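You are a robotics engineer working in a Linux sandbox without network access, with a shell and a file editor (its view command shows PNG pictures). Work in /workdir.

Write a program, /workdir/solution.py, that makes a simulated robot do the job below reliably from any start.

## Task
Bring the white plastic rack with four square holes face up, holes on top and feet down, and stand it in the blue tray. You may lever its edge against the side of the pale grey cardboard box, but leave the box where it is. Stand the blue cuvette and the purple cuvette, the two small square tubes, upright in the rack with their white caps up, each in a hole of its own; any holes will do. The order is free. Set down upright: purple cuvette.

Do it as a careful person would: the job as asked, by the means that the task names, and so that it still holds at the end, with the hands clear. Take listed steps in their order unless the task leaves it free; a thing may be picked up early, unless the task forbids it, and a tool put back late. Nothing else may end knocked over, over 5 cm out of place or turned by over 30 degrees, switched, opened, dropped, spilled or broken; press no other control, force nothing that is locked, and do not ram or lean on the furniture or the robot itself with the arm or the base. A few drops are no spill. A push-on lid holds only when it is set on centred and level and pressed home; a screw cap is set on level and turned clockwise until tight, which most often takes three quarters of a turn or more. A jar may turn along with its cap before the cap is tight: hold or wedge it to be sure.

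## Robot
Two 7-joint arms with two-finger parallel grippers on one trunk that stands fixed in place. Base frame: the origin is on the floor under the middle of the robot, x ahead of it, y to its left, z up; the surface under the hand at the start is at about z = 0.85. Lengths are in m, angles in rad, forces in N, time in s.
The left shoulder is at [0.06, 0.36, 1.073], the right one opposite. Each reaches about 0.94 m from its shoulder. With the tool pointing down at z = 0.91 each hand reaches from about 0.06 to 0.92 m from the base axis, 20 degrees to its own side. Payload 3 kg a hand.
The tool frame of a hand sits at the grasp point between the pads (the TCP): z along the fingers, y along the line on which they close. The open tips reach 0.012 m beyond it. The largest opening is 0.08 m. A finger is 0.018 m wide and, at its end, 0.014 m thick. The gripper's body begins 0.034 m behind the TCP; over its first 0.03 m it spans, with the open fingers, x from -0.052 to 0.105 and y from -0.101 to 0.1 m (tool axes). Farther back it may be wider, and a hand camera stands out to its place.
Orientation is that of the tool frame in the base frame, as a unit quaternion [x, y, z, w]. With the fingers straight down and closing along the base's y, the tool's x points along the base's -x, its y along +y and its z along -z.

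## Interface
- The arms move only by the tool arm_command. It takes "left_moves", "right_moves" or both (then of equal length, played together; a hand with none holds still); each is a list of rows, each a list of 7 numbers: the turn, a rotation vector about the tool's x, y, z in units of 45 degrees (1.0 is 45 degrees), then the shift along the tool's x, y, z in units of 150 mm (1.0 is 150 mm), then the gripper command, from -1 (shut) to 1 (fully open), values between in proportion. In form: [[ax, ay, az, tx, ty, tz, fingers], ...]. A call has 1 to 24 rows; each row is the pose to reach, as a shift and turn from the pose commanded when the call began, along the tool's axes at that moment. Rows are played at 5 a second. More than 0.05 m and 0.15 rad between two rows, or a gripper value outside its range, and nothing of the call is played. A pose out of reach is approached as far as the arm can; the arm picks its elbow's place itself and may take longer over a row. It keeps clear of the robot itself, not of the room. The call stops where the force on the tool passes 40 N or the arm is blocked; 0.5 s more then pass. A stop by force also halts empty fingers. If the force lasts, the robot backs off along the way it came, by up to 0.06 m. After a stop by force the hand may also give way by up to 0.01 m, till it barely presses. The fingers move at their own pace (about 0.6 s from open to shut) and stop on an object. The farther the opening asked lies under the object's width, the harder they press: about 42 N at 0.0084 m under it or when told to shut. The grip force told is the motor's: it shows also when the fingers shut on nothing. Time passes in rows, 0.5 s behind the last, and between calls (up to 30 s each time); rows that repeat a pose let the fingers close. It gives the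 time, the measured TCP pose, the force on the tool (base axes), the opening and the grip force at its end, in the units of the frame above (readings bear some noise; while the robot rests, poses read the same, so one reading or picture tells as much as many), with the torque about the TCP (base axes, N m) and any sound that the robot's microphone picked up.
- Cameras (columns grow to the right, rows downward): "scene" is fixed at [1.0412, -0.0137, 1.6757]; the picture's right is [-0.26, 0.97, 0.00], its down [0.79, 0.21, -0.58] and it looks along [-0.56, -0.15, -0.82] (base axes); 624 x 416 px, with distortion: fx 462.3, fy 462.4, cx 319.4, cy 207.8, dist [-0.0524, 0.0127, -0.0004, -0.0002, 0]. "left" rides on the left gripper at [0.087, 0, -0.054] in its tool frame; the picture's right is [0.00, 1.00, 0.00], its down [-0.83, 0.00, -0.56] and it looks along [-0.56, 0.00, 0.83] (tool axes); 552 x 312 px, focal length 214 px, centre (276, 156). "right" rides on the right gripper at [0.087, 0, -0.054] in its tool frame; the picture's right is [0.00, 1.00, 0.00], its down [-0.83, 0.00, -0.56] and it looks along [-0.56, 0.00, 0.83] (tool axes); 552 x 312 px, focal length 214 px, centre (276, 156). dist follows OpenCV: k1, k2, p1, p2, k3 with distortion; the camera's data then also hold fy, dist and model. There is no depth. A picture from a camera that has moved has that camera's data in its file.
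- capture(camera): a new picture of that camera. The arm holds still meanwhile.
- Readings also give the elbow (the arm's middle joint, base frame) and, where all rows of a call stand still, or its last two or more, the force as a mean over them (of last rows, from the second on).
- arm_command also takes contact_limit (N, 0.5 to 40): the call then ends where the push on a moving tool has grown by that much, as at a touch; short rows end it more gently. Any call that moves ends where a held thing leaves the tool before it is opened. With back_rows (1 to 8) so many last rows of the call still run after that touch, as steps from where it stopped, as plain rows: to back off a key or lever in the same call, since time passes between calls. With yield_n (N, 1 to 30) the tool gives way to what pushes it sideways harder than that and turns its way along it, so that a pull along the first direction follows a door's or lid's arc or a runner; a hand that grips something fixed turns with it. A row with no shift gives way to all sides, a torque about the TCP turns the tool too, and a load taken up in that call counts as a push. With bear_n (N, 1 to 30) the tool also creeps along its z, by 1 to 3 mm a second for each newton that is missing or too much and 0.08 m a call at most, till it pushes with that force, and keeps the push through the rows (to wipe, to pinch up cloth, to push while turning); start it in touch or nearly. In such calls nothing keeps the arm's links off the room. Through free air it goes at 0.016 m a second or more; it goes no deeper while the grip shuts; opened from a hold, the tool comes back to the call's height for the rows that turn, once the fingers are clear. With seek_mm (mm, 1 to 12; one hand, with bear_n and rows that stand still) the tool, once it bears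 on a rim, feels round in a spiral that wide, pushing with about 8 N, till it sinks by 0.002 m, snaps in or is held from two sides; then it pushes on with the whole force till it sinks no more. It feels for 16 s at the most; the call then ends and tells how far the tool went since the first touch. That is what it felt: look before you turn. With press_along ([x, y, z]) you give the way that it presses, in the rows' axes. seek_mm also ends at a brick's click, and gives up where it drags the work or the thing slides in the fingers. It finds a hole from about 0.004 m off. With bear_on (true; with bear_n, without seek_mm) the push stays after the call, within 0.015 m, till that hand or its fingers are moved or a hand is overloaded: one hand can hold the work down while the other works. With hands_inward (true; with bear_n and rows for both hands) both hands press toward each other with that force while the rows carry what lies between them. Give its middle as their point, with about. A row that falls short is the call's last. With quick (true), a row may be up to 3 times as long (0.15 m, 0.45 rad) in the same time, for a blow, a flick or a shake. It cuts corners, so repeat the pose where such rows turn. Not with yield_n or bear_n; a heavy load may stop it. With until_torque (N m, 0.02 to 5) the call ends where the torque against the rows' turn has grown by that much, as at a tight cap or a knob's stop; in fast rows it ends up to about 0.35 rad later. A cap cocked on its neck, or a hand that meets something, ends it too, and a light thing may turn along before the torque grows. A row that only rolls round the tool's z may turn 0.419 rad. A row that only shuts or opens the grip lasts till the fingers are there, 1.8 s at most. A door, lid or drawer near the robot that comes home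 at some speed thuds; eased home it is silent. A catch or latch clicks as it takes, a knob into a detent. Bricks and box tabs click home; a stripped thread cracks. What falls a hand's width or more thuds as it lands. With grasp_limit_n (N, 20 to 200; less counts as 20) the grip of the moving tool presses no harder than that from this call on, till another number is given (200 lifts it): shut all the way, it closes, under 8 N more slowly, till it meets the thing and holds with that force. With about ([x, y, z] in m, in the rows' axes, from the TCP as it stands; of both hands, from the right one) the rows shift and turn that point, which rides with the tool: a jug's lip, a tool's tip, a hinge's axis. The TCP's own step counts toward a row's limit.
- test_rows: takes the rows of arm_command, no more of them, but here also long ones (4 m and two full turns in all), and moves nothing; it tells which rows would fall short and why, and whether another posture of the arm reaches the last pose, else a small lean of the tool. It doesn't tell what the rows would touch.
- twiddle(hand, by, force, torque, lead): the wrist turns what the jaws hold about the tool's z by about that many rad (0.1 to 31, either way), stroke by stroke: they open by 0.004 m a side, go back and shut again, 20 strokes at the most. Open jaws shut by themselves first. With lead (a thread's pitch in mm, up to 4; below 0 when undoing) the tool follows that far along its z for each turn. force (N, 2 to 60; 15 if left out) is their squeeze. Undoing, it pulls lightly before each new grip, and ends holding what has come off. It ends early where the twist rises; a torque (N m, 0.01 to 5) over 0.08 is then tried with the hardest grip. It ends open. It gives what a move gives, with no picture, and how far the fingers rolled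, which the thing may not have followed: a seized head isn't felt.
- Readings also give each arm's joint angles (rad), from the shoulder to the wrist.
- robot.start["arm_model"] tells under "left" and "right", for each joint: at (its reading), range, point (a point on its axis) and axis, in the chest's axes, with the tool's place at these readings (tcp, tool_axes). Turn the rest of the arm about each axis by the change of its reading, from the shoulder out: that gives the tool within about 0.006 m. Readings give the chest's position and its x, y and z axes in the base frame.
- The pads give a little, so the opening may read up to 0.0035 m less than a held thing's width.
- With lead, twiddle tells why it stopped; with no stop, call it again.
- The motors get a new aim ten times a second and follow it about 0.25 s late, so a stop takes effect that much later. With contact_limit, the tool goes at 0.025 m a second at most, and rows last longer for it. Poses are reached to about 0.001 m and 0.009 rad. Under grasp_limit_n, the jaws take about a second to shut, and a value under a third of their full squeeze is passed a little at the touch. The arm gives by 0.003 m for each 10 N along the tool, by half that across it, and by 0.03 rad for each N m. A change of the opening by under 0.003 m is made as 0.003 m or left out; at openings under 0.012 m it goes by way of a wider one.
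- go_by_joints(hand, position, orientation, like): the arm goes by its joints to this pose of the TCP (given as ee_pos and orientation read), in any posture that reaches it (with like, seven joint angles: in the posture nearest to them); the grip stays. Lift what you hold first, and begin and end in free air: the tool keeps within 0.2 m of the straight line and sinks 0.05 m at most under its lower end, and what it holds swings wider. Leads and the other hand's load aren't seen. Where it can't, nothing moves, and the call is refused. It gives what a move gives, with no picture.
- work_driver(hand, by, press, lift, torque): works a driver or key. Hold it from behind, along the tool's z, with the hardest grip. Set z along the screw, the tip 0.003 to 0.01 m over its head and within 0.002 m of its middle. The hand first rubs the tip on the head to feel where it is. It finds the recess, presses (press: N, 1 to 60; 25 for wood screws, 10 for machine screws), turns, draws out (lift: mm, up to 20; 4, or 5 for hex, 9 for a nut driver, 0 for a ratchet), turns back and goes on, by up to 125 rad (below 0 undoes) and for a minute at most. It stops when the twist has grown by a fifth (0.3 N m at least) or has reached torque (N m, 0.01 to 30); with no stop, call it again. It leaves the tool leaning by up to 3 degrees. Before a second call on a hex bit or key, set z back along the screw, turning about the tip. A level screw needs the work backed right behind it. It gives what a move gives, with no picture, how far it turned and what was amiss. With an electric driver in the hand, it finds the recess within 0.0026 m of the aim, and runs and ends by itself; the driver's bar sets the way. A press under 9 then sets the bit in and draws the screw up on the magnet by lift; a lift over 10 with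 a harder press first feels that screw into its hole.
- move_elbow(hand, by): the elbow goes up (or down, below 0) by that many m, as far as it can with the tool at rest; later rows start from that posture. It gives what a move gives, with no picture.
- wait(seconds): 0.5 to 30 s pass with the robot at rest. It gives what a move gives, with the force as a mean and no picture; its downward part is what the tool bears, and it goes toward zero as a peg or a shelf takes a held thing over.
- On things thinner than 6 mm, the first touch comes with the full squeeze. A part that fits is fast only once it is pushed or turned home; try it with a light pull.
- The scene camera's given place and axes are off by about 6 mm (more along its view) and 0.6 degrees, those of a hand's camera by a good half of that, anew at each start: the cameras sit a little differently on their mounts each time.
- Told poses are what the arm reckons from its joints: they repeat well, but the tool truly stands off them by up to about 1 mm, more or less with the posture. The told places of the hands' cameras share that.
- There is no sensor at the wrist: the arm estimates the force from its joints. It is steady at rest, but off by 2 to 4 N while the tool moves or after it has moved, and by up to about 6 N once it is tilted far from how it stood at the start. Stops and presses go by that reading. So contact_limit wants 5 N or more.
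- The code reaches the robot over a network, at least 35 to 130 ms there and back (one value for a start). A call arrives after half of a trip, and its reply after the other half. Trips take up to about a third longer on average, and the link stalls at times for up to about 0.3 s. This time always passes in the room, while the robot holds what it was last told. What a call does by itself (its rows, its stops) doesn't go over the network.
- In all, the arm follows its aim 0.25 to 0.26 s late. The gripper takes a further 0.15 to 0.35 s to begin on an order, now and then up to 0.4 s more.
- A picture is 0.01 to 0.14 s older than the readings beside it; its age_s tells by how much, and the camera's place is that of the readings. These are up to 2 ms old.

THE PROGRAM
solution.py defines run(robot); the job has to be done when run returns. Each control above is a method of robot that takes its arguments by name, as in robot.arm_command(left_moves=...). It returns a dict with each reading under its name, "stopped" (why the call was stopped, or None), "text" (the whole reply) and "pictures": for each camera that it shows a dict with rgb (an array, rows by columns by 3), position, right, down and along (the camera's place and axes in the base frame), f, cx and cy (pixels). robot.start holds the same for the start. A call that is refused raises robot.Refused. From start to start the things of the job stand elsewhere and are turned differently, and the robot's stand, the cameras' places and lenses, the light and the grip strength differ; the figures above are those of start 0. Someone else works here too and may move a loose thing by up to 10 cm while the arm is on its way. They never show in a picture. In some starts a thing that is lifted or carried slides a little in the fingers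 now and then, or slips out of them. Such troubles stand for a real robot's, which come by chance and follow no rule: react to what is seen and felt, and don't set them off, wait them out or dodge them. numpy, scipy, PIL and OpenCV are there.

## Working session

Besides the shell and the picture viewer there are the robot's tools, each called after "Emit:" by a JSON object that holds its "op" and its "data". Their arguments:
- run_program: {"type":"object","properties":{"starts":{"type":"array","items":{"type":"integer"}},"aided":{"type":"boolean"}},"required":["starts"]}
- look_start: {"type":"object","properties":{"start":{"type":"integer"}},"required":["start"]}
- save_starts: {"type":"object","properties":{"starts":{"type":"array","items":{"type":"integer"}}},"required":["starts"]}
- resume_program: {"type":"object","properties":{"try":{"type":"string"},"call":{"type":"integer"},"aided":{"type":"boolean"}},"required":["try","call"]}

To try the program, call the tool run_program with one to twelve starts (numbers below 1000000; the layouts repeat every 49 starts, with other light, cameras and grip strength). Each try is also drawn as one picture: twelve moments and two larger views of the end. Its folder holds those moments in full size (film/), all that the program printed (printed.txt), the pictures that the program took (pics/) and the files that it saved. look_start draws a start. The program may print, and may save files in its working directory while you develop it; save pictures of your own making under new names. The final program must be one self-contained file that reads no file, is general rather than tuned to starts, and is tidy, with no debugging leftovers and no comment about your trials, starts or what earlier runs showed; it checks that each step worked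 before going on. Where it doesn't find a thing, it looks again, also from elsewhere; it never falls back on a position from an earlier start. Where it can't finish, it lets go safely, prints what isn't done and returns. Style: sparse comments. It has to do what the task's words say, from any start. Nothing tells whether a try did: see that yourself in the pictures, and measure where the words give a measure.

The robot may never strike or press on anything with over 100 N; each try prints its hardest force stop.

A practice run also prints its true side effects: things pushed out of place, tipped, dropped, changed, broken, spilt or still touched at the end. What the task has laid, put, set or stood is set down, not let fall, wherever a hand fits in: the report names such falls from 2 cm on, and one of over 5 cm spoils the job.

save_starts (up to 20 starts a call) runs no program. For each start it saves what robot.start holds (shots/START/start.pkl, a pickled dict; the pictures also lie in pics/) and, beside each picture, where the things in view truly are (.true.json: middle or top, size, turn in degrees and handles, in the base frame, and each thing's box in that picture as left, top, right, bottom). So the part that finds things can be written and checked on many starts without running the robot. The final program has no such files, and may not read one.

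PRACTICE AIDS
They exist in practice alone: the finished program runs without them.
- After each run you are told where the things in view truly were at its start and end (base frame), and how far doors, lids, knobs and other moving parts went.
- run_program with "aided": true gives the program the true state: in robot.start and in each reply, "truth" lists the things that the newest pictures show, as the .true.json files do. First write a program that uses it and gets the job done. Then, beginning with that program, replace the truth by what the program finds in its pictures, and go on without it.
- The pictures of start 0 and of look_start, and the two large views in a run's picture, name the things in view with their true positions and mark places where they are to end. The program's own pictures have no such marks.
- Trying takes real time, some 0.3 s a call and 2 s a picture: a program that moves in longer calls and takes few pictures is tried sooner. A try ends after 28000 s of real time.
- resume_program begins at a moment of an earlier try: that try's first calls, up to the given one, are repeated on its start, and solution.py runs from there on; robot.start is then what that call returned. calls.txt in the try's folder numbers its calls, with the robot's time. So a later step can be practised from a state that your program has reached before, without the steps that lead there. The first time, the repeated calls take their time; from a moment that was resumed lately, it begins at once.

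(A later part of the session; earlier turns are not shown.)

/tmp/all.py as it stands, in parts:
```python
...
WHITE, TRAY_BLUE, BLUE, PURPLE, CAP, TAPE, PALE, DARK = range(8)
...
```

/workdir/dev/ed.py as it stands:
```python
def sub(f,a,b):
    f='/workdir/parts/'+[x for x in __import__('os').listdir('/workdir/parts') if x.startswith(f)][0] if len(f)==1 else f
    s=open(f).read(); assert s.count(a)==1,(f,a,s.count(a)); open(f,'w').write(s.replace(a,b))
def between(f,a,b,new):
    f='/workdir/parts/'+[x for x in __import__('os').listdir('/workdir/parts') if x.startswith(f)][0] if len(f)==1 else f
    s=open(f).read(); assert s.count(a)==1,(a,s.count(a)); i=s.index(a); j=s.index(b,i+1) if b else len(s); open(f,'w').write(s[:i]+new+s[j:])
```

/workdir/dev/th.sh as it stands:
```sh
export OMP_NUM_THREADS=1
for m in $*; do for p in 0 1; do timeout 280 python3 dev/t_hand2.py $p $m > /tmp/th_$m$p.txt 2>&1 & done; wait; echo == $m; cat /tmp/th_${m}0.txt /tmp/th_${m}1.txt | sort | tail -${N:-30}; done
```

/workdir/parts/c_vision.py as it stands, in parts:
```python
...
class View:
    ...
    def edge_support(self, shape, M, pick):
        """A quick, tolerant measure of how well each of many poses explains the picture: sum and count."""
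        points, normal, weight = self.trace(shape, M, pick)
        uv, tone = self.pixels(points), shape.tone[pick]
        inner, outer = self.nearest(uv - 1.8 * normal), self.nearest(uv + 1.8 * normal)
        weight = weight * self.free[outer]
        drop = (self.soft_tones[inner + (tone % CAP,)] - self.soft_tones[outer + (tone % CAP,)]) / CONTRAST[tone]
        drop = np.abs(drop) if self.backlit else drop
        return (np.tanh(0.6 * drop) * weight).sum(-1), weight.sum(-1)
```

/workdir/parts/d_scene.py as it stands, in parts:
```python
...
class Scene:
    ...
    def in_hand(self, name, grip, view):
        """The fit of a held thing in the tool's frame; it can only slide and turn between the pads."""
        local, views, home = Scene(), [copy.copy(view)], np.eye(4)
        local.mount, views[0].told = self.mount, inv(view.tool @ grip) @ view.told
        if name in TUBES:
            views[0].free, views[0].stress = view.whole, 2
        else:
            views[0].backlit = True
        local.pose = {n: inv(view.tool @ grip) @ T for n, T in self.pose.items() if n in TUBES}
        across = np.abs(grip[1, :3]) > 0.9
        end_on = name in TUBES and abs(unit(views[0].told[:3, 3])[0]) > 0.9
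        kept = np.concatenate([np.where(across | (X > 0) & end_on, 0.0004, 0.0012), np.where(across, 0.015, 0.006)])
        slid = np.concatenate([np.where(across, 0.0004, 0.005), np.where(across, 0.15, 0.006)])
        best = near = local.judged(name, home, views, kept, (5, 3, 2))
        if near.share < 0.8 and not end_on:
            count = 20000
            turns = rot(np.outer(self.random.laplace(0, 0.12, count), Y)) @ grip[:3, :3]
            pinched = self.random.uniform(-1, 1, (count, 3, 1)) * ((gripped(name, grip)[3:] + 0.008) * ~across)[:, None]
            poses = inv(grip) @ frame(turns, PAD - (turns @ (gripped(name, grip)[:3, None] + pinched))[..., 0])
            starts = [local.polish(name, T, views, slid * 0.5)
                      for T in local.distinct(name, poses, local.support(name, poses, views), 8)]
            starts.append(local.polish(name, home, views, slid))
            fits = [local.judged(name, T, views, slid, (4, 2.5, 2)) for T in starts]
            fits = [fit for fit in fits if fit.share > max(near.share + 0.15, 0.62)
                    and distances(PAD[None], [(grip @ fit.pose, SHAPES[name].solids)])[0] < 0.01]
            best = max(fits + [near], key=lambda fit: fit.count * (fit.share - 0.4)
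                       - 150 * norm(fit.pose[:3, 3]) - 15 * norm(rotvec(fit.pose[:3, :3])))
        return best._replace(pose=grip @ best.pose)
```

```bash
cd /workdir; sed -i 's/        if near.share < 0.8:/        if near.share < 0.8 and not end_on:/' parts/d_scene.py; grep -n "not end_on" parts/d_scene.py; N=14 sh dev/th.sh real slid | cut -c1-170
```

```text
288:        if near.share < 0.8 and not end_on:
== real
021_start12 77 blue #0 [ 8.5 -1.8 -8.3] tilt 16/31 [-0.3  0.  -1. ] [-6.3 -0.4  1.1]
021_start12 80 blue #1 [ 8.3 -2.1 -7.6] tilt 29/43 [-0.3  0.  -1. ] [-6.7 -0.1  1.5]
021_start12 82 blue #2 [ 9.3 -1.7 -8.2] tilt 29/44 [-0.3  0.  -1. ] [-5.9 -0.1  1.7]
021_start12 88 blue #3 [ 8.2  0.9 -7.3] tilt 16/30 [-0.3  0.  -1. ] [-6.6  0.5  1.9]
021_start12 91 blue #4 [ 5.7  0.2 -7. ] tilt 16/31 [-0.3  0.  -1. ] [-7.6  0.4  1.8]
021_start12 94 blue #5 [-2.3 -1.7  0.1] tilt 35/31 [-0.6  0.  -0.8] [-15.9  -0.1   8.9]
021_start12 97 blue #6 [-0.4 -1.7 -0.7] tilt 61/56 [-0.6  0.  -0.8] [-14.7  -0.4   8.1]
021_start45 136 purple #0 [-3.7  0.7 -8.6] tilt 90/76 [ 0.9 -0.  -0.4] [-16.1   0.   17.9]
021_start45 334 purple #0 [ 2.9 -0.3 -2.6] tilt 91/89 [-1. -0.  0.] [ 7.8 -0.   5. ]
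023_start41 83 purple #0 [-1.6 -0.6  0.1] tilt 90/86 [ 1.  -0.  -0.3] [-18.   -0.   15.9]
023_start41 90 purple #1 [-1.   1.2 -0.7] tilt 0/7 [ 1.  -0.  -0.3] [-17.7  -0.2  16.7]
023_start41 94 purple #2 [-0.6  1.3 -0.1] tilt 1/7 [ 1.  -0.  -0.3] [-17.7   0.2  17. ]
N 345 bad 19 pos [1.  2.3 6. ] tilt [0.7 1.6 6.1] 61s
N 372 bad 18 pos [1.  2.3 3.8] tilt [0.6 1.7 3.9] 58s
== slid
016_start34 109 blue #1 [-5.6 -0.3 11.7] tilt 10/18 [ 0.1 -0.  -1. ] [-2.7  0.  24.4]
021_start0 71 blue #0 [-3.5 -0.8  1.6] tilt 4/0 [-0.1  0.  -1. ] [-1.8 -0.6 10.3]
021_start1 131 purple #0 [-5.  -0.4  6.7] tilt 7/1 [ 0.1  0.  -1. ] [-3.8 -0.9 14.1]
021_start1 136 purple #1 [-4.7 -0.2  7.3] tilt 1/6 [ 0.1  0.  -1. ] [-3.5 -0.8 14. ]
021_start12 77 blue #0 [ 4.9 -1.9 -5.6] tilt 22/31 [-0.4  0.  -0.9] [-9.9 -0.4  3.9]
021_start12 80 blue #1 [ 4.6 -2.  -4.8] tilt 35/43 [-0.4  0.  -0.9] [-10.4  -0.    4.3]
021_start34 106 blue #0 [-6.5 -0.2  8.6] tilt 25/0 [-0.4 -0.  -0.9] [-5.5 -0.7 17.4]
021_start81 158 purple #0 [-3.7 -1.3  1.5] tilt 2/1 [ 0.2  0.  -1. ] [-6.2 -0.7 22.9]
023_start26 119 blue #0 [-0.3  0.   4.1] tilt 11/1 [ 0.2  0.  -1. ] [ 0.3  0.3 12.3]
023_start3 76 blue #0 [-3.1  0.   2.3] tilt 3/0 [-0. -0. -1.] [-3.1 -0.2 11.7]
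023_start3 79 blue #1 [-3.   0.2  2.4] tilt 3/0 [-0.1 -0.  -1. ] [-2.7 -0.6 11.5]
023_start34 198 purple #0 [0.8 0.3 3.8] tilt 10/0 [ 0.2 -0.  -1. ] [ 0.4  0.2 12.6]
N 109 bad 11 pos [1.2 2.9 5.1] tilt [ 0.9  2.8 10.3] 70s
N 113 bad 18 pos [1.2 2.9 8.6] tilt [0.7 5.  8.2] 73s
```

```bash
cd /workdir; cat /tmp/th_real?.txt | sort | cut -c1-130; cat dev/see_hand.py
```

```text
011_start11 128 blue #2 [-1.6  0.4  0.5] tilt 0/6 [-0.4  0.  -0.9] [ 1.8  0.  14.3]
011_start11 131 blue #3 [-1.4  0.6  0.8] tilt 1/6 [-0.4  0.  -0.9] [ 2.   0.1 14.5]
015_start32 246 purple #2 [14.1 -0.3 -3.8] tilt 0/0 [ 0.9 -0.  -0.3] [-17.3  -0.4  16.8]
015_start32 252 purple #3 [14.  -0.3 -4.2] tilt 70/70 [ 0.9 -0.  -0.3] [-17.3  -0.4  16.8]
015_start32 255 purple #4 [14.3 -0.9 -4.3] tilt 70/70 [ 0.9 -0.  -0.3] [-17.3  -0.4  16.8]
015_start32 391 purple #0 [-3.1 -0.4  0.3] tilt 0/11 [ 0.2  0.  -1. ] [-3.1 -0.4 13. ]
015_start32 396 purple #1 [-2.8 -0.2  0.3] tilt 0/10 [ 0.2 -0.  -1. ] [-3.  -0.4 13.2]
015_start38 100 purple #2 [-0.1 -0.6 -0.9] tilt 0/5 [ 0.9 -0.  -0.4] [-15.8  -0.2  19.4]
016_start34 458 purple #0 [ 4.5 -0.7 -2. ] tilt 90/89 [ 0.9 -0.  -0.4] [-13.4  -0.   16.5]
016_start34 461 purple #1 [ 3.8 -0.6 -2.3] tilt 0/1 [ 0.9 -0.  -0.4] [-13.6   0.4  16.1]
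016_start34 465 purple #2 [ 4.1 -0.2 -3.1] tilt 0/1 [ 0.9 -0.  -0.4] [-13.6   0.4  16.1]
016_start45 163 purple #0 [ 0.3 -0.3 -0.1] tilt 0/5 [-0.  0. -1.] [-0.1 -0.  12.4]
021_start0 103 purple #0 [-1.5 -0.3 -1.7] tilt 90/85 [ 0.9 -0.  -0.4] [-16.8  -0.3  17.5]
021_start0 106 purple #1 [ -7.   -0.4 -14.3] tilt 0/33 [ 0.9 -0.  -0.4] [-16.8  -0.3  17.5]
021_start0 110 purple #2 [ -7.7  -0.  -14.4] tilt 0/33 [ 0.9 -0.  -0.4] [-16.8  -0.3  17.5]
021_start1 131 purple #0 [-4.5 -0.4  6.4] tilt 8/1 [ 0.1  0.  -1. ] [-3.2 -0.9 13.8]
021_start1 136 purple #1 [-4.2 -0.2  7. ] tilt 1/6 [ 0.1  0.  -1. ] [-3.  -0.8 13.7]
021_start1 138 purple #2 [-2.7 -0.3  6.5] tilt 1/7 [ 0.1  0.  -1. ] [-1.9 -0.7 13.3]
021_start1 146 purple #3 [-4.1 -0.4  7.1] tilt 1/6 [ 0.1  0.  -1. ] [-2.8 -0.8 13.6]
021_start1 149 purple #4 [-2.9 -0.6  7.1] tilt 9/16 [ 0.1  0.  -1. ] [-1.8 -0.8 13.7]
021_start10 54 blue #0 [-3.1 -0.1 -4.1] tilt 90/82 [ 0.9  0.  -0.4] [-15.5  -0.   17.6]
021_start10 62 blue #1 [-2.7  0.  -4.9] tilt 0/8 [ 0.9  0.  -0.4] [-15.5  -0.   17.6]
021_start10 66 blue #2 [-3.1  0.8 -4.6] tilt 1/9 [ 0.9  0.  -0.4] [-15.5  -0.   17.6]
021_start12 100 blue #7 [ 0.3 -1.9 -1.6] tilt 60/55 [-0.6  0.  -0.8] [-14.2  -0.5   8.1]
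021_start12 144 blue #2 [-3.7  0.4  0.6] tilt 0/2 [-0.  0. -1.] [-1.  -0.1  9.4]
021_start12 77 blue #0 [ 8.5 -1.8 -8.3] tilt 16/31 [-0.3  0.  -1. ] [-6.3 -0.4  1.1]
021_start12 80 blue #1 [ 8.3 -2.1 -7.6] tilt 29/43 [-0.3  0.  -1. ] [-6.7 -0.1  1.5]
021_start12 82 blue #2 [ 9.3 -1.7 -8.2] tilt 29/44 [-0.3  0.  -1. ] [-5.9 -0.1  1.7]
021_start12 88 blue #3 [ 8.2  0.9 -7.3] tilt 16/30 [-0.3  0.  -1. ] [-6.6  0.5  1.9]
021_start12 91 blue #4 [ 5.7  0.2 -7. ] tilt 16/31 [-0.3  0.  -1. ] [-7.6  0.4  1.8]
021_start12 94 blue #5 [-2.3 -1.7  0.1] tilt 35/31 [-0.6  0.  -0.8] [-15.9  -0.1   8.9]
021_start12 97 blue #6 [-0.4 -1.7 -0.7] tilt 61/56 [-0.6  0.  -0.8] [-14.7  -0.4   8.1]
021_start45 136 purple #0 [-3.7  0.7 -8.6] tilt 90/76 [ 0.9 -0.  -0.4] [-16.1   0.   17.9]
021_start45 334 purple #0 [ 2.9 -0.3 -2.6] tilt 91/89 [-1. -0.  0.] [ 7.8 -0.   5. ]
023_start41 83 purple #0 [-1.6 -0.6  0.1] tilt 90/86 [ 1.  -0.  -0.3] [-18.   -0.   15.9]
023_start41 90 purple #1 [-1.   1.2 -0.7] tilt 0/7 [ 1.  -0.  -0.3] [-17.7  -0.2  16.7]
023_start41 94 purple #2 [-0.6  1.3 -0.1] tilt 1/7 [ 1.  -0.  -0.3] [-17.7   0.2  17. ]
N 345 bad 19 pos [1.  2.3 6. ] tilt [0.7 1.6 6.1] 61s
N 372 bad 18 pos [1.  2.3 3.8] tilt [0.6 1.7 3.9] 58s
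exec(open('/workdir/dev/show.py').read().split("if __name__")[0])
np.set_printoptions(precision=2,suppress=True,linewidth=200)
S=pickle.load(open('/tmp/handset.pkl','rb')); ims=[]
for a in sys.argv[1:]:
    run,k=a.split(':')
    s,d=next((s,d) for s in S if s['run']==run for d in s['views'] if d['n']==int(k))
    v=view_of(d); sc=Scene(); sc.mount=d['mount']; sc.pose=dict(d['pose']); f=sc.in_hand(s['name'],s['first'],v); v.free=v.whole
    print(a,'true',d['c']*1000,d['tilt'],'fit',f.pose[:3,3]*1000,f.pose[:3,0],'%.2f/%d'%f[1:])
    im=draw(v,v.told@d['mount'][d['hand']],{s['name']:d['tool']@f.pose},4)[135*4:305*4,246*4:306*4].copy(); cv2.putText(im,a[4:],(2,12),0,0.45,(0,255,255),1); ims.append(im)
cv2.imwrite('/tmp/a.png',np.hstack(ims))
```

```bash
cd /workdir; python3 dev/see_hand.py 021_start0:106 021_start45:136 021_start10:54 015_start32:246 021_start1:131 021_start12:77 023_start26:119 023_start41:83
```

```text
021_start0:106 true [-9.85  0.09 31.73] 33 fit [-15.92  -0.38  19.18] [ 0.91 -0.   -0.41] 0.32/91
021_start45:136 true [-12.36  -0.73  26.5 ] 76 fit [-16.1   -0.31  17.88] [ 0.91 -0.   -0.42] 0.18/68
021_start10:54 true [-12.33   0.1   21.66] 82 fit [-14.49  -0.36  19.54] [ 0.91 -0.   -0.41] 0.37/90
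015_start32:246 true [-31.41  -0.15  20.62] 0 fit [-17.23   0.03  17.08] [ 0.94  0.   -0.33] 0.21/89
021_start1:131 true [ 1.28 -0.54  7.4 ] 1 fit [-3.23 -0.91 13.78] [ 0.14  0.01 -0.99] 0.68/88
021_start12:77 true [-14.75   1.48   9.45] 31 fit [-6.25 -0.35  1.12] [-0.28  0.   -0.96] 0.74/59
023_start26:119 true [0.59 0.24 8.2 ] 1 fit [-1.14  0.29  9.43] [ 0.01  0.   -1.  ] 0.60/88
023_start41:83 true [-16.36   0.64  15.77] 86 fit [-17.84   0.19  16.2 ] [ 0.96  0.   -0.27] 0.24/88
```

View /tmp/a.png

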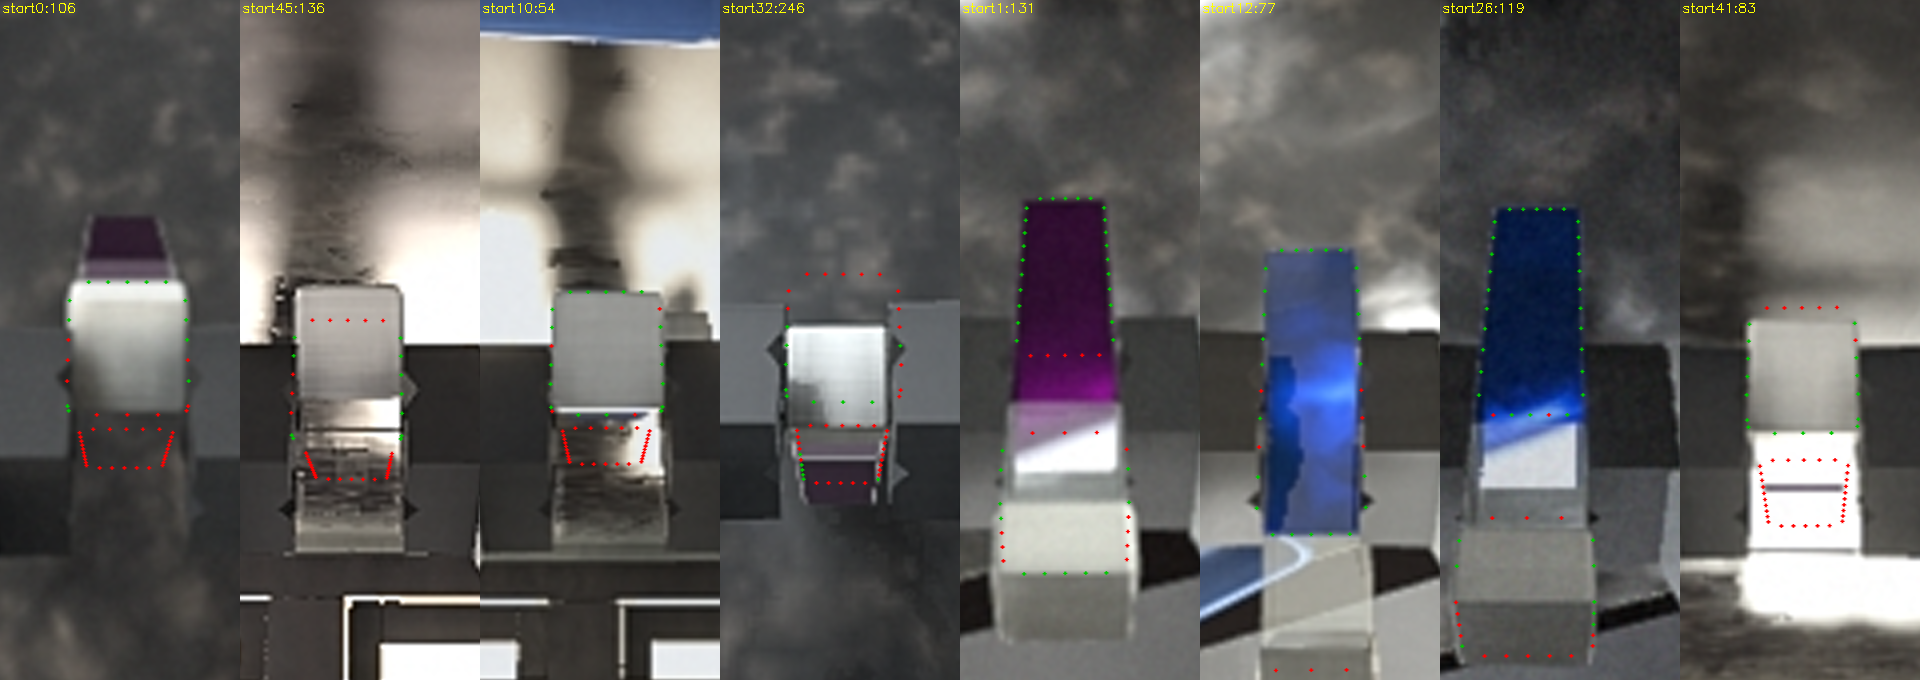

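```bash
cd /workdir; cp parts/d_scene.py /tmp/d_base.py; sed -i 's/near.share < 0.8 and not end_on/near.share < 0.85 and not end_on/; s/near.share + 0.15, 0.62/near.share + 0.1, 0.62/' parts/d_scene.py; N=2 sh dev/th.sh real slid | cut -c1-170
```

```text
== real
N 345 bad 19 pos [1.  2.4 3.7] tilt [0.7 1.6 6.5] 87s
N 372 bad 22 pos [1.  2.3 4.4] tilt [0.6 1.8 5.4] 79s
== slid
N 109 bad 10 pos [1.2 2.9 4.1] tilt [0.8 2.8 9.9] 79s
N 113 bad 18 pos [1.2 2.9 8.6] tilt [0.7 5.  8.2] 82s
```

```bash
cd /workdir; cp /tmp/d_base.py parts/d_scene.py; cp parts/c_vision.py /tmp/c_base.py; python3 - <<'E'
exec(open('dev/ed.py').read())
sub('c','drop = np.abs(drop) if self.backlit else drop','drop = np.where(self.backlit | (tone == CAP) & (self.stress > 0), np.abs(drop), drop)')
E
N=2 sh dev/th.sh real slid | cut -c1-170
```

```text
== real
N 345 bad 17 pos [1.  2.2 2.8] tilt [0.6 1.6 6.5] 61s
N 372 bad 18 pos [1.  2.3 3.7] tilt [0.6 1.7 3.8] 58s
== slid
N 109 bad 10 pos [1.1 2.8 3.9] tilt [1.1 2.7 6. ] 69s
N 113 bad 16 pos [1.2 2.7 6.3] tilt [0.8 4.5 7.8] 68s
```

```bash
cd /workdir; cat /tmp/th_slid?.txt | sort | cut -c1-130;  python3 dev/see_hand.py 021_start1:131 021_start1:136 021_start1:146 021_start12:77 021_start12:88 015_start32:391 011_start11:128 016_start45:163
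```

```text
011_start11 120 blue #0 [-0.8  0.5  0.7] tilt 5/0 [-0.4  0.  -0.9] [ 2.1 -0.1 14.6]
015_start21 108 purple #0 [ 0.8 -0.2 -0.3] tilt 95/89 [-0.8 -0.  -0.6] [10.7 -0.2 23.3]
015_start21 131 purple #0 [ 1.  0. -0.] tilt 95/90 [-0.8 -0.  -0.6] [11.  -0.1 23.5]
015_start21 135 purple #1 [-0.6 -1.   0.7] tilt 6/1 [-0.8 -0.  -0.6] [10.3 -0.7 24.5]
015_start22 142 purple #0 [ 2.3  0.1 -1.5] tilt 95/89 [-0.8  0.  -0.6] [11.8  0.2 20.6]
015_start22 162 purple #0 [ 2.1 -0.3 -1.8] tilt 95/89 [-0.8  0.  -0.6] [11.4  0.3 21.3]
015_start22 165 purple #1 [ 1.6  0.1 -0.8] tilt 5/1 [-0.8  0.  -0.6] [11.   0.  21.5]
015_start25 131 purple #0 [ 0.1 -0.1 -1.1] tilt 93/89 [-0.7 -0.  -0.7] [10.2  1.  23.2]
015_start38 173 blue #0 [ 2.9 -0.3 -2. ] tilt 100/89 [-0.8 -0.  -0.6] [12.4 -0.1 21.2]
015_start38 176 blue #1 [ 1.3 -0.8 -1.2] tilt 10/1 [-0.8 -0.  -0.6] [10.9  0.1 22.7]
015_start4 114 purple #0 [-0.2  0.2  0.3] tilt 94/89 [-0.8  0.  -0.7] [ 9.7  0.1 24.2]
015_start9 105 purple #0 [-0.5  0.5 -0.3] tilt 94/89 [-0.8 -0.  -0.7] [10.3  0.2 23.6]
016_start12 141 purple #0 [ 9.5  2.  -7.2] tilt 4/1 [ 0.1 -0.  -1. ] [6.6 0.3 6.6]
016_start34 106 blue #0 [-5.7 -0.4 11.1] tilt 7/4 [ 0.1 -0.  -1. ] [-2.7  0.  24.4]
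016_start34 109 blue #1 [-5.6 -0.3 11.7] tilt 10/18 [ 0.1 -0.  -1. ] [-2.7  0.  24.4]
016_start45 163 purple #0 [-5.1 -0.3  8.6] tilt 0/5 [ 0. -0. -1.] [-5.5  0.  21.1]
021_start1 131 purple #0 [-2.9 -0.5  5.3] tilt 9/1 [ 0.2  0.  -1. ] [-1.6 -1.  12.7]
021_start1 136 purple #1 [-2.7 -0.2  5.9] tilt 2/6 [ 0.2  0.  -1. ] [-1.5 -0.8 12.6]
021_start12 77 blue #0 [-0.  -1.5 -1.2] tilt 37/31 [-0.6  0.  -0.8] [-14.8  -0.    8.2]
021_start12 80 blue #1 [-0.1 -2.1 -0.6] tilt 50/43 [-0.6  0.  -0.8] [-15.1  -0.1   8.5]
021_start81 158 purple #0 [-3.7 -1.3  1.5] tilt 2/1 [ 0.2  0.  -1. ] [-6.2 -0.7 22.9]
023_start26 119 blue #0 [-1.   0.   4.5] tilt 10/1 [ 0.2  0.  -1. ] [-0.4  0.3 12.7]
023_start3 76 blue #0 [-3.1  0.   2.3] tilt 3/0 [-0. -0. -1.] [-3.1 -0.2 11.7]
023_start3 79 blue #1 [-3.   0.2  2.4] tilt 3/0 [-0.1 -0.  -1. ] [-2.7 -0.6 11.5]
023_start34 198 purple #0 [1.5 0.3 3.3] tilt 11/0 [ 0.2 -0.  -1. ] [ 1.1  0.2 12.1]
023_start34 81 blue #0 [ 7.3 -0.5  0.6] tilt 22/6 [ 0.4  0.  -0.9] [-3.4 -0.3  4.3]
N 109 bad 10 pos [1.1 2.8 3.9] tilt [1.1 2.7 6. ] 69s
N 113 bad 16 pos [1.2 2.7 6.3] tilt [0.8 4.5 7.8] 68s
021_start1:131 true [ 1.28 -0.54  7.4 ] 1 fit [-1.33 -0.99 12.48] [ 0.17  0.01 -0.99] 0.67/88
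021_start1:136 true [ 1.2 -0.6  6.7] 6 fit [ 1.02 -0.62  5.79] [ 0.03  0.01 -1.  ] 0.77/88
021_start1:146 true [ 1.29 -0.4   6.5 ] 6 fit [-1.46 -0.72  7.93] [ 0.  0. -1.] 0.77/88
021_start12:77 true [-14.75   1.48   9.45] 31 fit [-14.71  -0.14   8.3 ] [-0.62  0.   -0.78] 0.91/61
021_start12:88 true [-14.8   -0.41   9.2 ] 30 fit [-15.47   0.76   9.04] [-0.58  0.   -0.81] 0.91/61
015_start32:391 true [-0.04 -0.04 12.68] 11 fit [-1.06 -0.49 13.72] [-0.03  0.   -1.  ] 0.96/88
011_start11:128 true [ 3.33 -0.42 13.84] 6 fit [ 1.88 -0.06 14.18] [-0.43  0.   -0.9 ] 0.95/107
016_start45:163 true [-0.4  0.3 12.5] 5 fit [-0.12 -0.04 12.44] [-0.01  0.   -1.  ] 0.52/88
```

View /tmp/a.png

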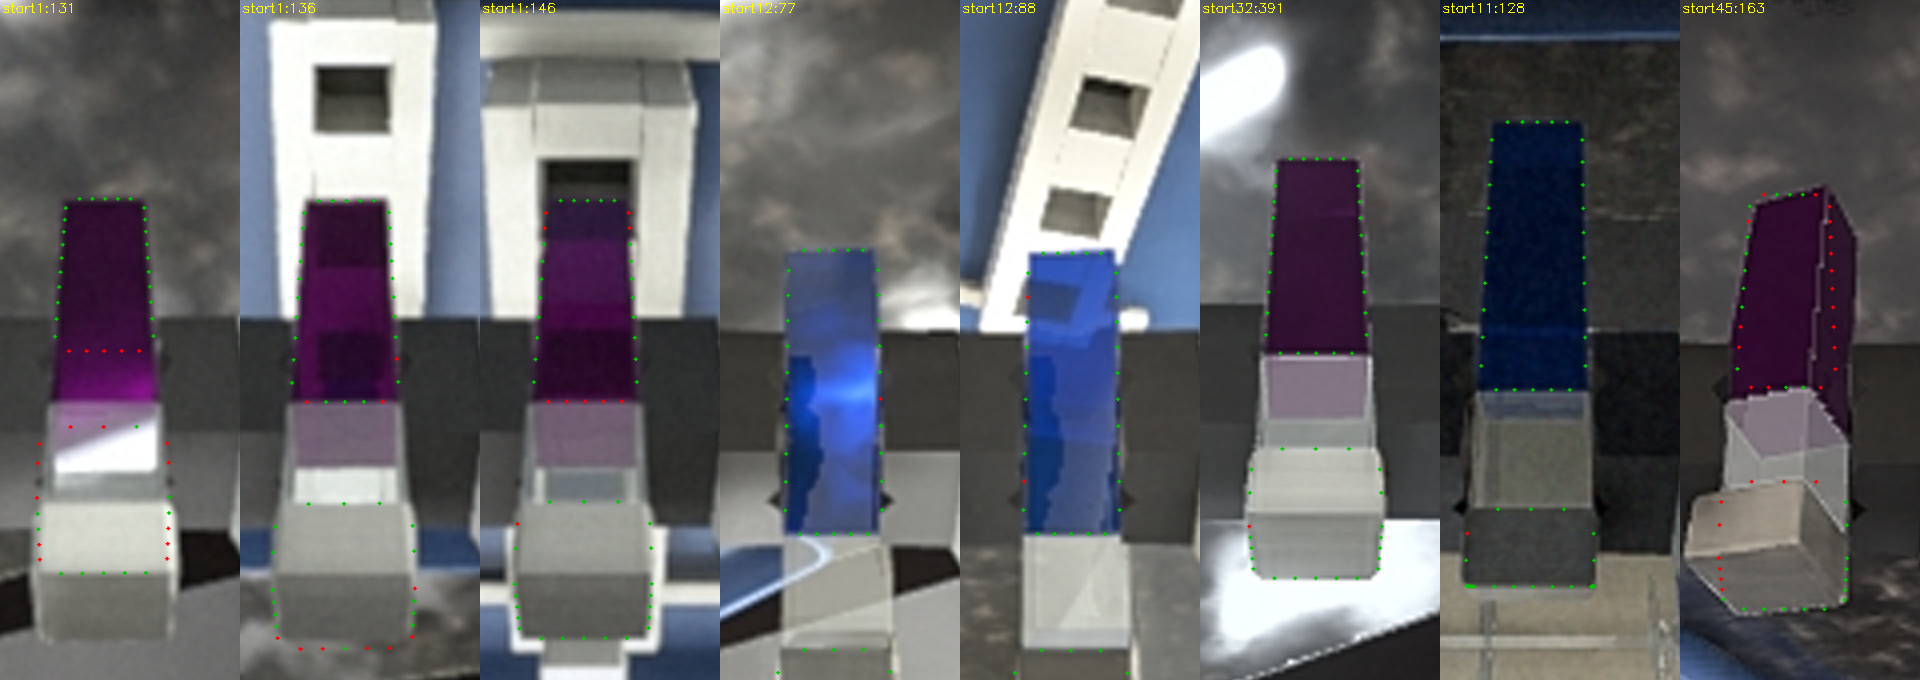

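```bash
cd /workdir; cat parts/a_geo.py parts/e_arm.py parts/f_hands.py; cat dev/build.sh
```

```text
"""Stands the cuvette rack in the tray and both cuvettes in the rack."""
import copy
import itertools
from collections import namedtuple

import cv2
import numpy as np
from scipy.spatial.transform import Rotation

TABLE = 0.85
X, Y, Z = np.eye(3)
rad = np.radians


class Setback(Exception):
    """A step did not work out; the scene has to be looked at anew, first where it happened."""

    def __init__(self, reason, where=None):
        super().__init__(reason)
        self.reason, self.where = reason, where


class Slip(Setback):
    """A held thing has left the fingers."""


# ---------------------------------------------------------------- geometry

def rot(vector):
    return Rotation.from_rotvec(np.reshape(vector, (-1, 3))).as_matrix().reshape(np.shape(vector) + (3,))


def rotvec(matrix):
    return Rotation.from_matrix(matrix.reshape(-1, 3, 3)).as_rotvec().reshape(matrix.shape[:-1])


def frame(R=np.eye(3), p=(0, 0, 0)):
    R, p = np.asarray(R, float), np.asarray(p, float)
    T = np.zeros(np.broadcast_shapes(R.shape[:-2], p.shape[:-1]) + (4, 4))
    T[..., :3, :3], T[..., :3, 3], T[..., 3, 3] = R, p, 1
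    return T


def inv(T):
    return np.linalg.inv(T)


def apply(T, points):
    return points @ np.swapaxes(T[..., :3, :3], -1, -2) + T[..., None, :3, 3]


def shifted(T, by):
    return frame(T[..., :3, :3], T[..., :3, 3] + by)


def nudged(T, step):
    """T shifted by step[:3] and turned about its own origin by step[3:], both in the outer axes."""
    return frame(rot(step[..., 3:]) @ T[..., :3, :3], T[..., :3, 3] + step[..., :3])


def change(A, B):
    """The step that nudges A to B."""
    return np.concatenate([B[..., :3, 3] - A[..., :3, 3],
                           rotvec(B[..., :3, :3] @ np.swapaxes(A[..., :3, :3], -1, -2))], -1)


def norm(v):
    return np.linalg.norm(v, axis=-1)


def unit(v):
    return v / np.maximum(norm(v), 1e-12)[..., None]


def swing(a, b):
    """The shortest turn that takes direction a to direction b."""
    axis = np.cross(a, b)
    return rot(unit(axis) * np.arctan2(norm(axis), np.sum(a * b, -1))[..., None])


def block(x, y, z):
    """A box between the given bounds in mm, as middle and half size in m."""
    bounds = np.array([b if np.ndim(b) else (-b, b) for b in (x, y, z)]) / 1000
    return np.concatenate([bounds.mean(1), np.abs(bounds[:, 1] - bounds[:, 0]) / 2])


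SIGNS = np.array(list(itertools.product((-1, 1), repeat=3)))


def corners(blocks):
    return (blocks[:, None, :3] + blocks[:, None, 3:] * SIGNS).reshape(-1, 3)


def pierced(eye, points, blocks):
    """Whether the segment from the eye to each point passes through one of the blocks."""
    ray = (points - eye)[:, None]
    ray = np.where(np.abs(ray) < 1e-9, 1e-9, ray)
    a = (blocks[:, :3] - blocks[:, 3:] - eye) / ray
    b = (blocks[:, :3] + blocks[:, 3:] - eye) / ray
    enter, leave = np.minimum(a, b).max(2), np.maximum(a, b).min(2)
    return ((enter < leave) & (enter < 1) & (leave > 0)).any(1)


def gaps(poses, blocks, obstacles):
    """For each pose, a lower bound of the distance between the carried blocks and the (pose, blocks) obstacles."""
    flat = poses.reshape(-1, 4, 4)
    least = np.full(len(flat), 0.1)
    span = norm(corners(blocks)).max()
    for place, solids in obstacles:
        M = inv(place) @ flat
        reach = norm(np.maximum(np.abs(M[:, None, :3, 3] - solids[:, :3]) - solids[:, 3:], 0)).min(1)
        close = np.flatnonzero(reach < span + 0.1)
        for part in np.array_split(close, len(close) // 500 + 1):
            own = np.swapaxes(M[part, :3, :3], 1, 2)
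            mixed = np.cross(np.eye(3)[:, None], own[:, None]).reshape(-1, 9, 3)
            axes = np.swapaxes(unit(np.concatenate([own * 0 + np.eye(3), own, mixed + 1e-6], 1)), 1, 2)
            apart = np.abs((apply(M[part], blocks[:, :3]) @ axes)[:, :, None] - (solids[:, :3] @ axes)[:, None])
            apart -= (blocks[:, 3:] @ np.abs(own @ axes))[:, :, None] + (solids[:, 3:] @ np.abs(axes))[:, None]
            least[part] = np.minimum(least[part], apart.max(3).min((1, 2)))
    return least.reshape(poses.shape[:-2])


def distances(points, obstacles):
    """How far each point is from the nearest obstacle."""
    return np.min([norm(np.maximum(np.abs(apply(inv(place), points)[..., None, :] - solids[:, :3]) - solids[:, 3:], 0))
                   .min(-1) for place, solids in obstacles], 0)


# ---------------------------------------------------------------- the arms

DOWN = np.diag([-1.0, 1.0, -1.0])
LINK_RADIUS = 0.075
ELBOW_LEVEL = 1.25
TWISTED = 1.2
STRAIGHT, NEARLY_STRAIGHT = 0.55, 0.72
TURN_WEIGHT = np.repeat([1, 0.3], 3)


def pointing(point, yaw=0.0, tilt=0.0):
    """The tool at a point, turned by yaw about the vertical and tilted forward, in degrees."""
    return frame(rot(rad(yaw) * Z) @ rot(-rad(tilt) * Y) @ DOWN, point)


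def yaw_and_lean(T):
    lean = swing(-Z, T[..., :3, 2])
    twist = np.swapaxes(lean, -1, -2) @ T[..., :3, :3] @ DOWN
    return np.arctan2(twist[..., 1, 0], twist[..., 0, 0]), (rotvec(lean)[..., None, :] @ twist)[..., 0, :]


def between(A, B, shares, long_way=False):
    """Poses from A to B that turn about the vertical, the short or the long way, while their lean changes evenly."""
    (yaw, lean), (end_yaw, end_lean) = yaw_and_lean(A), yaw_and_lean(B)
    turn = (end_yaw - yaw + np.pi) % (2 * np.pi) - np.pi
    if long_way:
        turn -= np.copysign(2 * np.pi, turn)
    s = np.asarray(shares)[:, None]
    R = rot((yaw + s * turn) * Z) @ rot(lean + s * (end_lean - lean)) @ DOWN
    return frame(R, A[:3, 3] + s * (B[:3, 3] - A[:3, 3]))


def spaced(start, path, step, turn):
    """The path with poses added or left out, so that rows are about evenly long."""
    path = np.concatenate([start[None], path])
    steps = change(path[:-1], path[1:])
    lengths = np.maximum(np.maximum(norm(steps[:, :3]) / step, norm(steps[:, 3:]) / turn), 1e-9)
    ends = np.cumsum(lengths)
    at = np.linspace(0, ends[-1], int(ends[-1]) + 2)[1:]
    i = np.minimum(np.searchsorted(ends, at), len(ends) - 1)
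    return nudged(path[i], steps[i] * (1 - (ends[i] - at) / lengths[i])[:, None])


class Arm:
    """The kinematics of one arm, for many postures at a time."""

    def __init__(self, model, chest):
        self.at, self.limits = np.array(model["at"]), np.array(model["range"])
        self.limits[3, 0] = max(self.limits[3, 0], STRAIGHT)
        self.points = apply(chest, np.array(model["point"]))
        self.axes = unit(np.array(model["axis"]) @ chest[:3, :3].T)
        self.tool = chest @ frame(rot(rotvec(np.array(model["tool_axes"]).T)), model["tcp"])

    def forward(self, q):
        turns = rot((q - self.at)[..., None] * self.axes)
        moves = frame(turns, self.points - (turns @ self.points[..., None])[..., 0])
        for i in range(1, 7):
            moves[:, i] = moves[:, i - 1] @ moves[:, i]
        R = moves[..., :3, :3]
        points = (R @ self.points[..., None])[..., 0] + moves[..., :3, 3]
        return moves[:, 6] @ self.tool, points, (R @ self.axes[..., None])[..., 0]

    def solve(self, goals, q, rounds, ease, lift):
        """Takes the least steps from postures q toward the goals, as the robot does; the postures and their margins.
        ease draws the joints off their ends, lift raises a low elbow."""
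        low, high = self.limits.T
        for _ in range(rounds):
            tool, points, axes = self.forward(q)
            miss = change(tool, goals) * TURN_WEIGHT
            miss *= np.minimum(1, 0.12 / np.maximum(norm(miss), 1e-9))[:, None]
            J = np.concatenate([np.cross(axes, tool[:, None, :3, 3] - points), axes], 2) * TURN_WEIGHT
            wish = ease * (np.maximum(low + 0.4 - q, 0) - np.maximum(q - high + 0.4, 0))
            raising = np.cross(axes[:, :3], points[:, None, 3] - points[:, :3])[..., 2]
            wish[:, :3] += lift * raising * np.maximum(ELBOW_LEVEL - points[:, 3, 2:], 0)
            rest, moved = miss - np.sum(J * wish[..., None], 1), q
            for _ in range(2):
                stuck = (moved < low) & (q < low + 0.01) | (moved > high) & (q > high - 0.01)
                give = np.where(stuck, 0.01, 1.0)[..., None] * J
                step = give @ np.linalg.solve(np.swapaxes(J, 1, 2) @ give + 2e-4 * np.eye(6), rest[..., None])
                moved = q + wish + step[..., 0]
            q = np.clip(moved, low, high)
        room = np.minimum(q - low, high - q)
        room[:, 5] = np.minimum(room[:, 5], np.abs(q[:, 5]) + 0.1)
        room[:, 6] += 0.1
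        return q, np.where(norm(change(self.forward(q)[0], goals) * TURN_WEIGHT) < 0.004, room.min(1), -1)

    def reach(self, goals):
        """An easy posture for each goal, and how far it stays from the joints' ends (below 0: out of reach)."""
        away = goals[:, :3, 3] - 0.2 * goals[:, :3, 2] - self.points[0]
        q = np.tile([0, 0.1, 0, 2.0, 0, 1.2, 0], (len(goals), 1))
        q[:, 0] = np.arctan2(away[:, 1], away[:, 0]) * self.axes[0, 2]
        roll = (yaw_and_lean(goals)[0] - yaw_and_lean(self.forward(q)[0])[0]) * -self.axes[0, 2]
        middle = self.limits[6].mean()
        q[:, 6] = (roll - middle + np.pi) % (2 * np.pi) - np.pi + middle
        q, margin = self.solve(goals, np.clip(q, *self.limits.T), 22, 0.4, 3.2)
        return q, np.minimum(margin, q[:, 3] - NEARLY_STRAIGHT)

    def follow(self, paths, q, lift=3.2):
        """The postures and their margins along several paths of equal length."""
        q, postures, margins = np.tile(q, (len(paths), 1)), [], []
        for k in range(paths.shape[1]):
            q, margin = self.solve(paths[:, k], q, 3, 0, lift)
            postures.append(q)
            margins.append(margin)
        return np.stack(postures, 1), np.stack(margins, 1)

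    def link_gaps(self, q, obstacles):
        points = self.forward(q.reshape(-1, 7))[1]
        links = points[:, None, 3] + np.linspace(0, 1, 5)[:, None] * (points[:, None, 4] - points[:, None, 3])
        return (distances(links, obstacles).min(1) - LINK_RADIUS).reshape(q.shape[:-1])


# ---------------------------------------------------------------- moving

PARKED = {"left": pointing((0.35, 0.45, 1.3)), "right": pointing((0.38, -0.46, 1.22))}
BENCH = (frame(p=(0.6, 0, TABLE)), block(1500, 1500, (-100, 0))[None])
SIDE_COUNTER = (frame(p=(0.45, -0.47, TABLE)), block((-800, 0), (-600, 0), (0, 220))[None])
TRUNK = (np.eye(4), block(130, 220, (0, 1100))[None])
INSTRUMENT = [(np.eye(4), block((0, 800), (110, 600), (0, 285))),
              (frame(rot(-0.38 * X)), block((0, 800), (0, 200), (0, 300)))]
OPEN = 0.08

Load = namedtuple("Load", "name grip opening")


def other(hand):
    return "left" if hand == "right" else "right"


def backed(tool, by):
    return shifted(tool, -by * tool[..., :3, 2])


def bonus(value, enough):
    return np.minimum(value / enough, 1)


def near(A, B, shift, turn):
    step = change(A, B)
    return (norm(step[..., :3]) < shift) & (norm(step[..., 3:]) < turn)


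class Hands:
    """The robot's two hands: what they hold, where they can go and how they get there."""

    def __init__(self, robot, scene):
        self.robot, self.scene, self.now = robot, scene, robot.start
        chest = frame(np.array(self.now["chest axes"]).T, self.now["chest position"])
        self.arms = {hand: Arm(self.now["arm_model"][hand], chest) for hand in PARKED}
        self.opening = {hand: OPEN for hand in PARKED}
        self.held = {}
        self.shunned = []
        self.instrument = frame(p=(0.47, 0.1, TABLE))

    def tool(self, hand):
        return frame(Rotation.from_quat(self.now[hand + "_orientation"]).as_matrix(), self.now[hand + "_ee_pos"])

    def width(self, hand):
        return self.now[hand + "_width"]

    def joints(self, hand):
        return np.array(self.now[hand + "_joint angles"])

    def capture(self, hand):
        return View(hand, self.robot.capture(camera=hand)["pictures"][hand], self.tool(hand), self.width(hand))

    def command(self, control, **arguments):
        """Runs one of the robot's controls and checks the grips; why it stopped early, or None."""
        try:
            self.now = control(**arguments)
        except self.robot.Refused as refusal:
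            raise Setback(f"the robot refuses a move: {refusal}")
        for hand, load in list(self.held.items()):
            if self.width(hand) < thickness(load.name, load.grip) - 0.004 or self.now[hand + "_finger_force"] < 2:
                self.opening[hand] = self.held.pop(hand).opening
                raise Slip(f"the {load.name} has left the fingers", self.tool(hand)[:3, 3])
        return self.now["stopped"]

    def rows(self, hand, base, path):
        local = inv(base) @ path
        turns = rotvec(local[:, :3, :3])
        for before, turn in zip(turns, turns[1:]):
            if norm(turn - before) > np.pi:
                turn -= 2 * np.pi * unit(turn)
        fingers = np.full(len(path), np.clip(self.opening[hand] / 0.04 - 1, -1, 1))
        return np.column_stack([turns / rad(45), local[:, :3, 3] / 0.15, fingers])

    def play(self, hand, path, **options):
        base = self.tool(hand)
        while len(path):
            rows = self.rows(hand, base, path[:24])
            rows = rows[:max(1, np.cumprod(norm(rows[:, :3]) < 3.6).sum())]
            stopped = self.command(self.robot.arm_command, **{hand + "_moves": rows.tolist()}, **options)
            if stopped:
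                return stopped
            base, path = path[len(rows) - 1], path[len(rows):]
        return None

    def slide(self, hand, goal, step=0.02, **options):
        return self.play(hand, spaced(self.tool(hand), goal[None], step, 0.1), **options)

    def trim(self, hand, goal, within=0.0007):
        for _ in range(2):
            if not near(self.tool(hand), goal, within, 8 * within) and self.slide(hand, goal):
                break
        if not near(self.tool(hand), goal, 0.004, 0.05):
            raise Setback("the hand falls short of its goal")

    def approach(self, hand, goal):
        """Moves slowly, ready to stop at a touch."""
        if not self.slide(hand, goal, 0.005, contact_limit=9):
            self.trim(hand, goal)
        elif not near(self.tool(hand), goal, 0.003, 0.05):
            raise Setback("the hand met something on its way")

    def set_fingers(self, hand, opening, **options):
        self.opening[hand] = opening
        for _ in range(3):
            if not self.play(hand, np.array([self.tool(hand)] * 4), **options):
                break

    def floors(self):
        tray = [(self.scene.pose["tray"], SHAPES["tray"].solids[:1])] if "tray" in self.scene.pose else []
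        return [BENCH] + tray

    def obstacles(self, hand, without=(), alone=False):
        """The things, the instrument at the left, what stands on the counter at the right, and the other hand."""
        things = [(T, SHAPES[n].solids[n == "tray":]) for n, T in self.scene.pose.items() if n not in without]
        instrument = [(self.instrument @ place, solid[None]) for place, solid in INSTRUMENT]
        alone = alone or other(hand) in self.held and self.held[other(hand)].name in without
        partner = [] if alone else [(self.tool(other(hand)), self.bulk(other(hand))[0][1])]
        return things + instrument + [SIDE_COUNTER, TRUNK] + partner

    def bulk(self, hand, opening=None, load=None):
        """The blocks of a hand, and of a load, each with their pose in the tool's frame."""
        parts = [(np.eye(4), np.vstack([PALM, finger_blocks(self.width(hand) if opening is None else opening)]))]
        return parts + ([(load.grip, SHAPES[load.name].solids)] if load else [])

    def rate(self, hand, tools, opening, obstacles, spare=1):
        """How good each pose is for closing or opening the fingers there; -inf where it is not possible."""
        merit = np.full(len(tools), -np.inf)
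        fingers, palm_room = finger_blocks(opening), 0.002 + 0.003 * spare
        palm_gap = gaps(tools, PALM, obstacles + self.floors())
        i = np.flatnonzero((palm_gap > palm_room) & (gaps(tools, fingers, self.floors()) > 0))
        way = np.array([backed(tools[i], by) for by in (0, 0.015, 0.03, 0.05)])
        finger_gap = gaps(way, fingers, obstacles).min(0)
        palm_gap = np.minimum(palm_gap[i], gaps(way[2:], PALM, obstacles + self.floors()).min(0))
        free = (finger_gap > 0.0015 * spare) & (palm_gap > palm_room)
        i, finger_gap, palm_gap = i[free], finger_gap[free], palm_gap[free]
        if len(i):
            q, margin = self.arms[hand].reach(tools[i])
            link_gap = self.arms[hand].link_gaps(q, obstacles + [BENCH])
            value = bonus(finger_gap, 0.008) + 2 * bonus(palm_gap, 0.02) + bonus(margin, 0.4) + bonus(link_gap, 0.05)
            value -= sum(near(failed, tools[i], 0.012, 0.25) for failed in self.shunned)
            merit[i] = np.where((margin > 0.03 + 0.05 * spare) & (link_gap > 0.005 * spare), value, -np.inf)
        return merit

    def route(self, hand, start, q, goal, then, bulk, obstacles):
        """A clear way from start to goal from which the poses in then are in reach: path and last posture, or None."""
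        paths, costs = [], []
        low, high = start[2, 3], goal[2, 3]
        for long_way in (False, True):
            line = between(start, goal, np.linspace(0, 1, 33), long_way)
            across = between(start, goal, np.clip(np.linspace(-1 / 6, 7 / 6, 33), 0, 1), long_way)
            paths.append(line)
            costs.append(0.4 * long_way)
            for rise, (path, knee) in itertools.product((0, 0.03, 0.07, 0.12, 0.19), ((across, 4), (line, 9))):
                path, top = path.copy(), max(low, high) + rise
                path[:, 2, 3] = np.interp(np.arange(33), (0, knee, 32 - knee, 32), (low, top, top, high))
                paths.append(path)
                costs.append(0.4 * long_way + 0.05 + 3 * rise * len(bulk))
        paths, obstacles = np.array(paths), obstacles + self.floors()
        gap = np.min([gaps(paths @ place, blocks, obstacles) for place, blocks in bulk], 0)
        clear = (gap.min(1) > min(0.012, gap[0, 0] - 0.001, gap[0, -1] - 0.001)) & (gap[0, -1] > 0.001)
        if not clear.any():
            return None
        paths, costs, gap = paths[clear], np.array(costs)[clear], gap[clear]
        postures, margins = self.arms[hand].follow(np.concatenate([paths, np.tile(then, (len(paths), 1, 1, 1))], 1), q)
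        link_gap = self.arms[hand].link_gaps(postures, obstacles)
        merit = 3 * bonus(gap, 0.04).mean(1) + 2 * bonus(gap.min(1), 0.025) + bonus(margins.min(1), 0.2) - costs
        merit -= 0.3 * np.abs(postures[:, -1, 2])
        merit[(margins[:, 2:].min(1) < 0) | (margins[:, 32:].min(1) < 0.02) | (link_gap[:, 2:].min(1) < 0)] = -np.inf
        best = np.argmax(merit)
        return (paths[best, 1:], postures[best, -1]) if np.isfinite(merit[best]) else None

    def in_reach(self, hand, path):
        path = path[np.unique(np.linspace(0, len(path) - 1, 24).round().astype(int))]
        try:
            reply = self.robot.test_rows(**{hand + "_moves": self.rows(hand, self.tool(hand), path).tolist()})
        except self.robot.Refused:
            return False
        return "fall short" not in reply["text"]

    def way_to(self, hand, goal, then=None, opening=None):
        """A path from where the hand is to the goal, which the robot confirms to be in reach, or None."""
        then = goal[None] if then is None else then
        found = self.route(hand, self.tool(hand), self.joints(hand), goal, then,
                           self.bulk(hand, opening, self.held.get(hand)), self.obstacles(hand))
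        return found[0] if found and self.in_reach(hand, np.concatenate([found[0], then])) else None

    def lift_elbow(self, hand):
        """Raises a low elbow as far as the arm allows; the room that is left under it."""
        height = self.now[hand + "_elbow"][2]
        if height < ELBOW_LEVEL - 0.02:
            self.command(self.robot.move_elbow, hand=hand, by=ELBOW_LEVEL + 0.03 - height)
        return distances(np.array([self.now[hand + "_elbow"]]), self.obstacles(hand, alone=True))[0] - LINK_RADIUS

    def go(self, hand, path):
        """Plays a path in stretches, the shorter the less room the elbow has and the faster it would sink."""
        arm, (step, turn) = self.arms[hand], (0.02, 0.1) if hand in self.held else (0.035, 0.13)
        rest, room = spaced(self.tool(hand), path, step, turn), self.lift_elbow(hand)
        while len(rest):
            heights = arm.forward(arm.follow(rest[None, :23], self.joints(hand), 0)[0][0])[1][:, 3, 2]
            high = np.cumprod(heights > min(ELBOW_LEVEL - 0.04, heights[0] - 0.025)).sum()
            count = int(max(min(room / 0.012, high), 3))
            stopped, rest = self.play(hand, spaced(self.tool(hand), rest[:count], step, turn)), rest[count:]
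            if stopped:
                raise Setback(f"the arm was stopped: {stopped}")
            before, room = room, self.lift_elbow(hand)
            if room < min(before - 0.003, -0.015):
                raise Setback("the elbow comes too low")
        self.trim(hand, path[-1], 0.002)

    def travel(self, hand, goal):
        path = self.way_to(hand, goal, opening=max(self.opening[hand], self.width(hand)))
        if path is not None:
            self.go(hand, path)
        return path is not None

    def rise(self, hand, height):
        tool = self.tool(hand)
        if tool[2, 3] < height - 0.005:
            self.slide(hand, shifted(tool, (height - tool[2, 3]) * Z))

    def park(self, hand, afresh=False):
        """Takes a hand out of the way; afresh also brings the arm back into its easiest posture."""
        goal = PARKED[hand]
        if not near(self.tool(hand), goal, 0.02, 0.05) and not self.travel(hand, goal):
            self.rise(hand, 1.25)
            afresh = True
        easy = self.arms[hand].reach(goal[None])[0][0]
        if afresh and np.abs(easy - self.joints(hand)).max() > 0.3:
            self.command(self.robot.go_by_joints, hand=hand, position=goal[:3, 3].tolist(), like=easy.tolist(),
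                         orientation=Rotation.from_matrix(goal[:3, :3]).as_quat().tolist())
cd /workdir; if [ "$1" = final ]; then cat parts/*.py > solution.py; else cat parts/*.py dev/hooks.py > solution.py; fi; python3 -m py_compile solution.py
```

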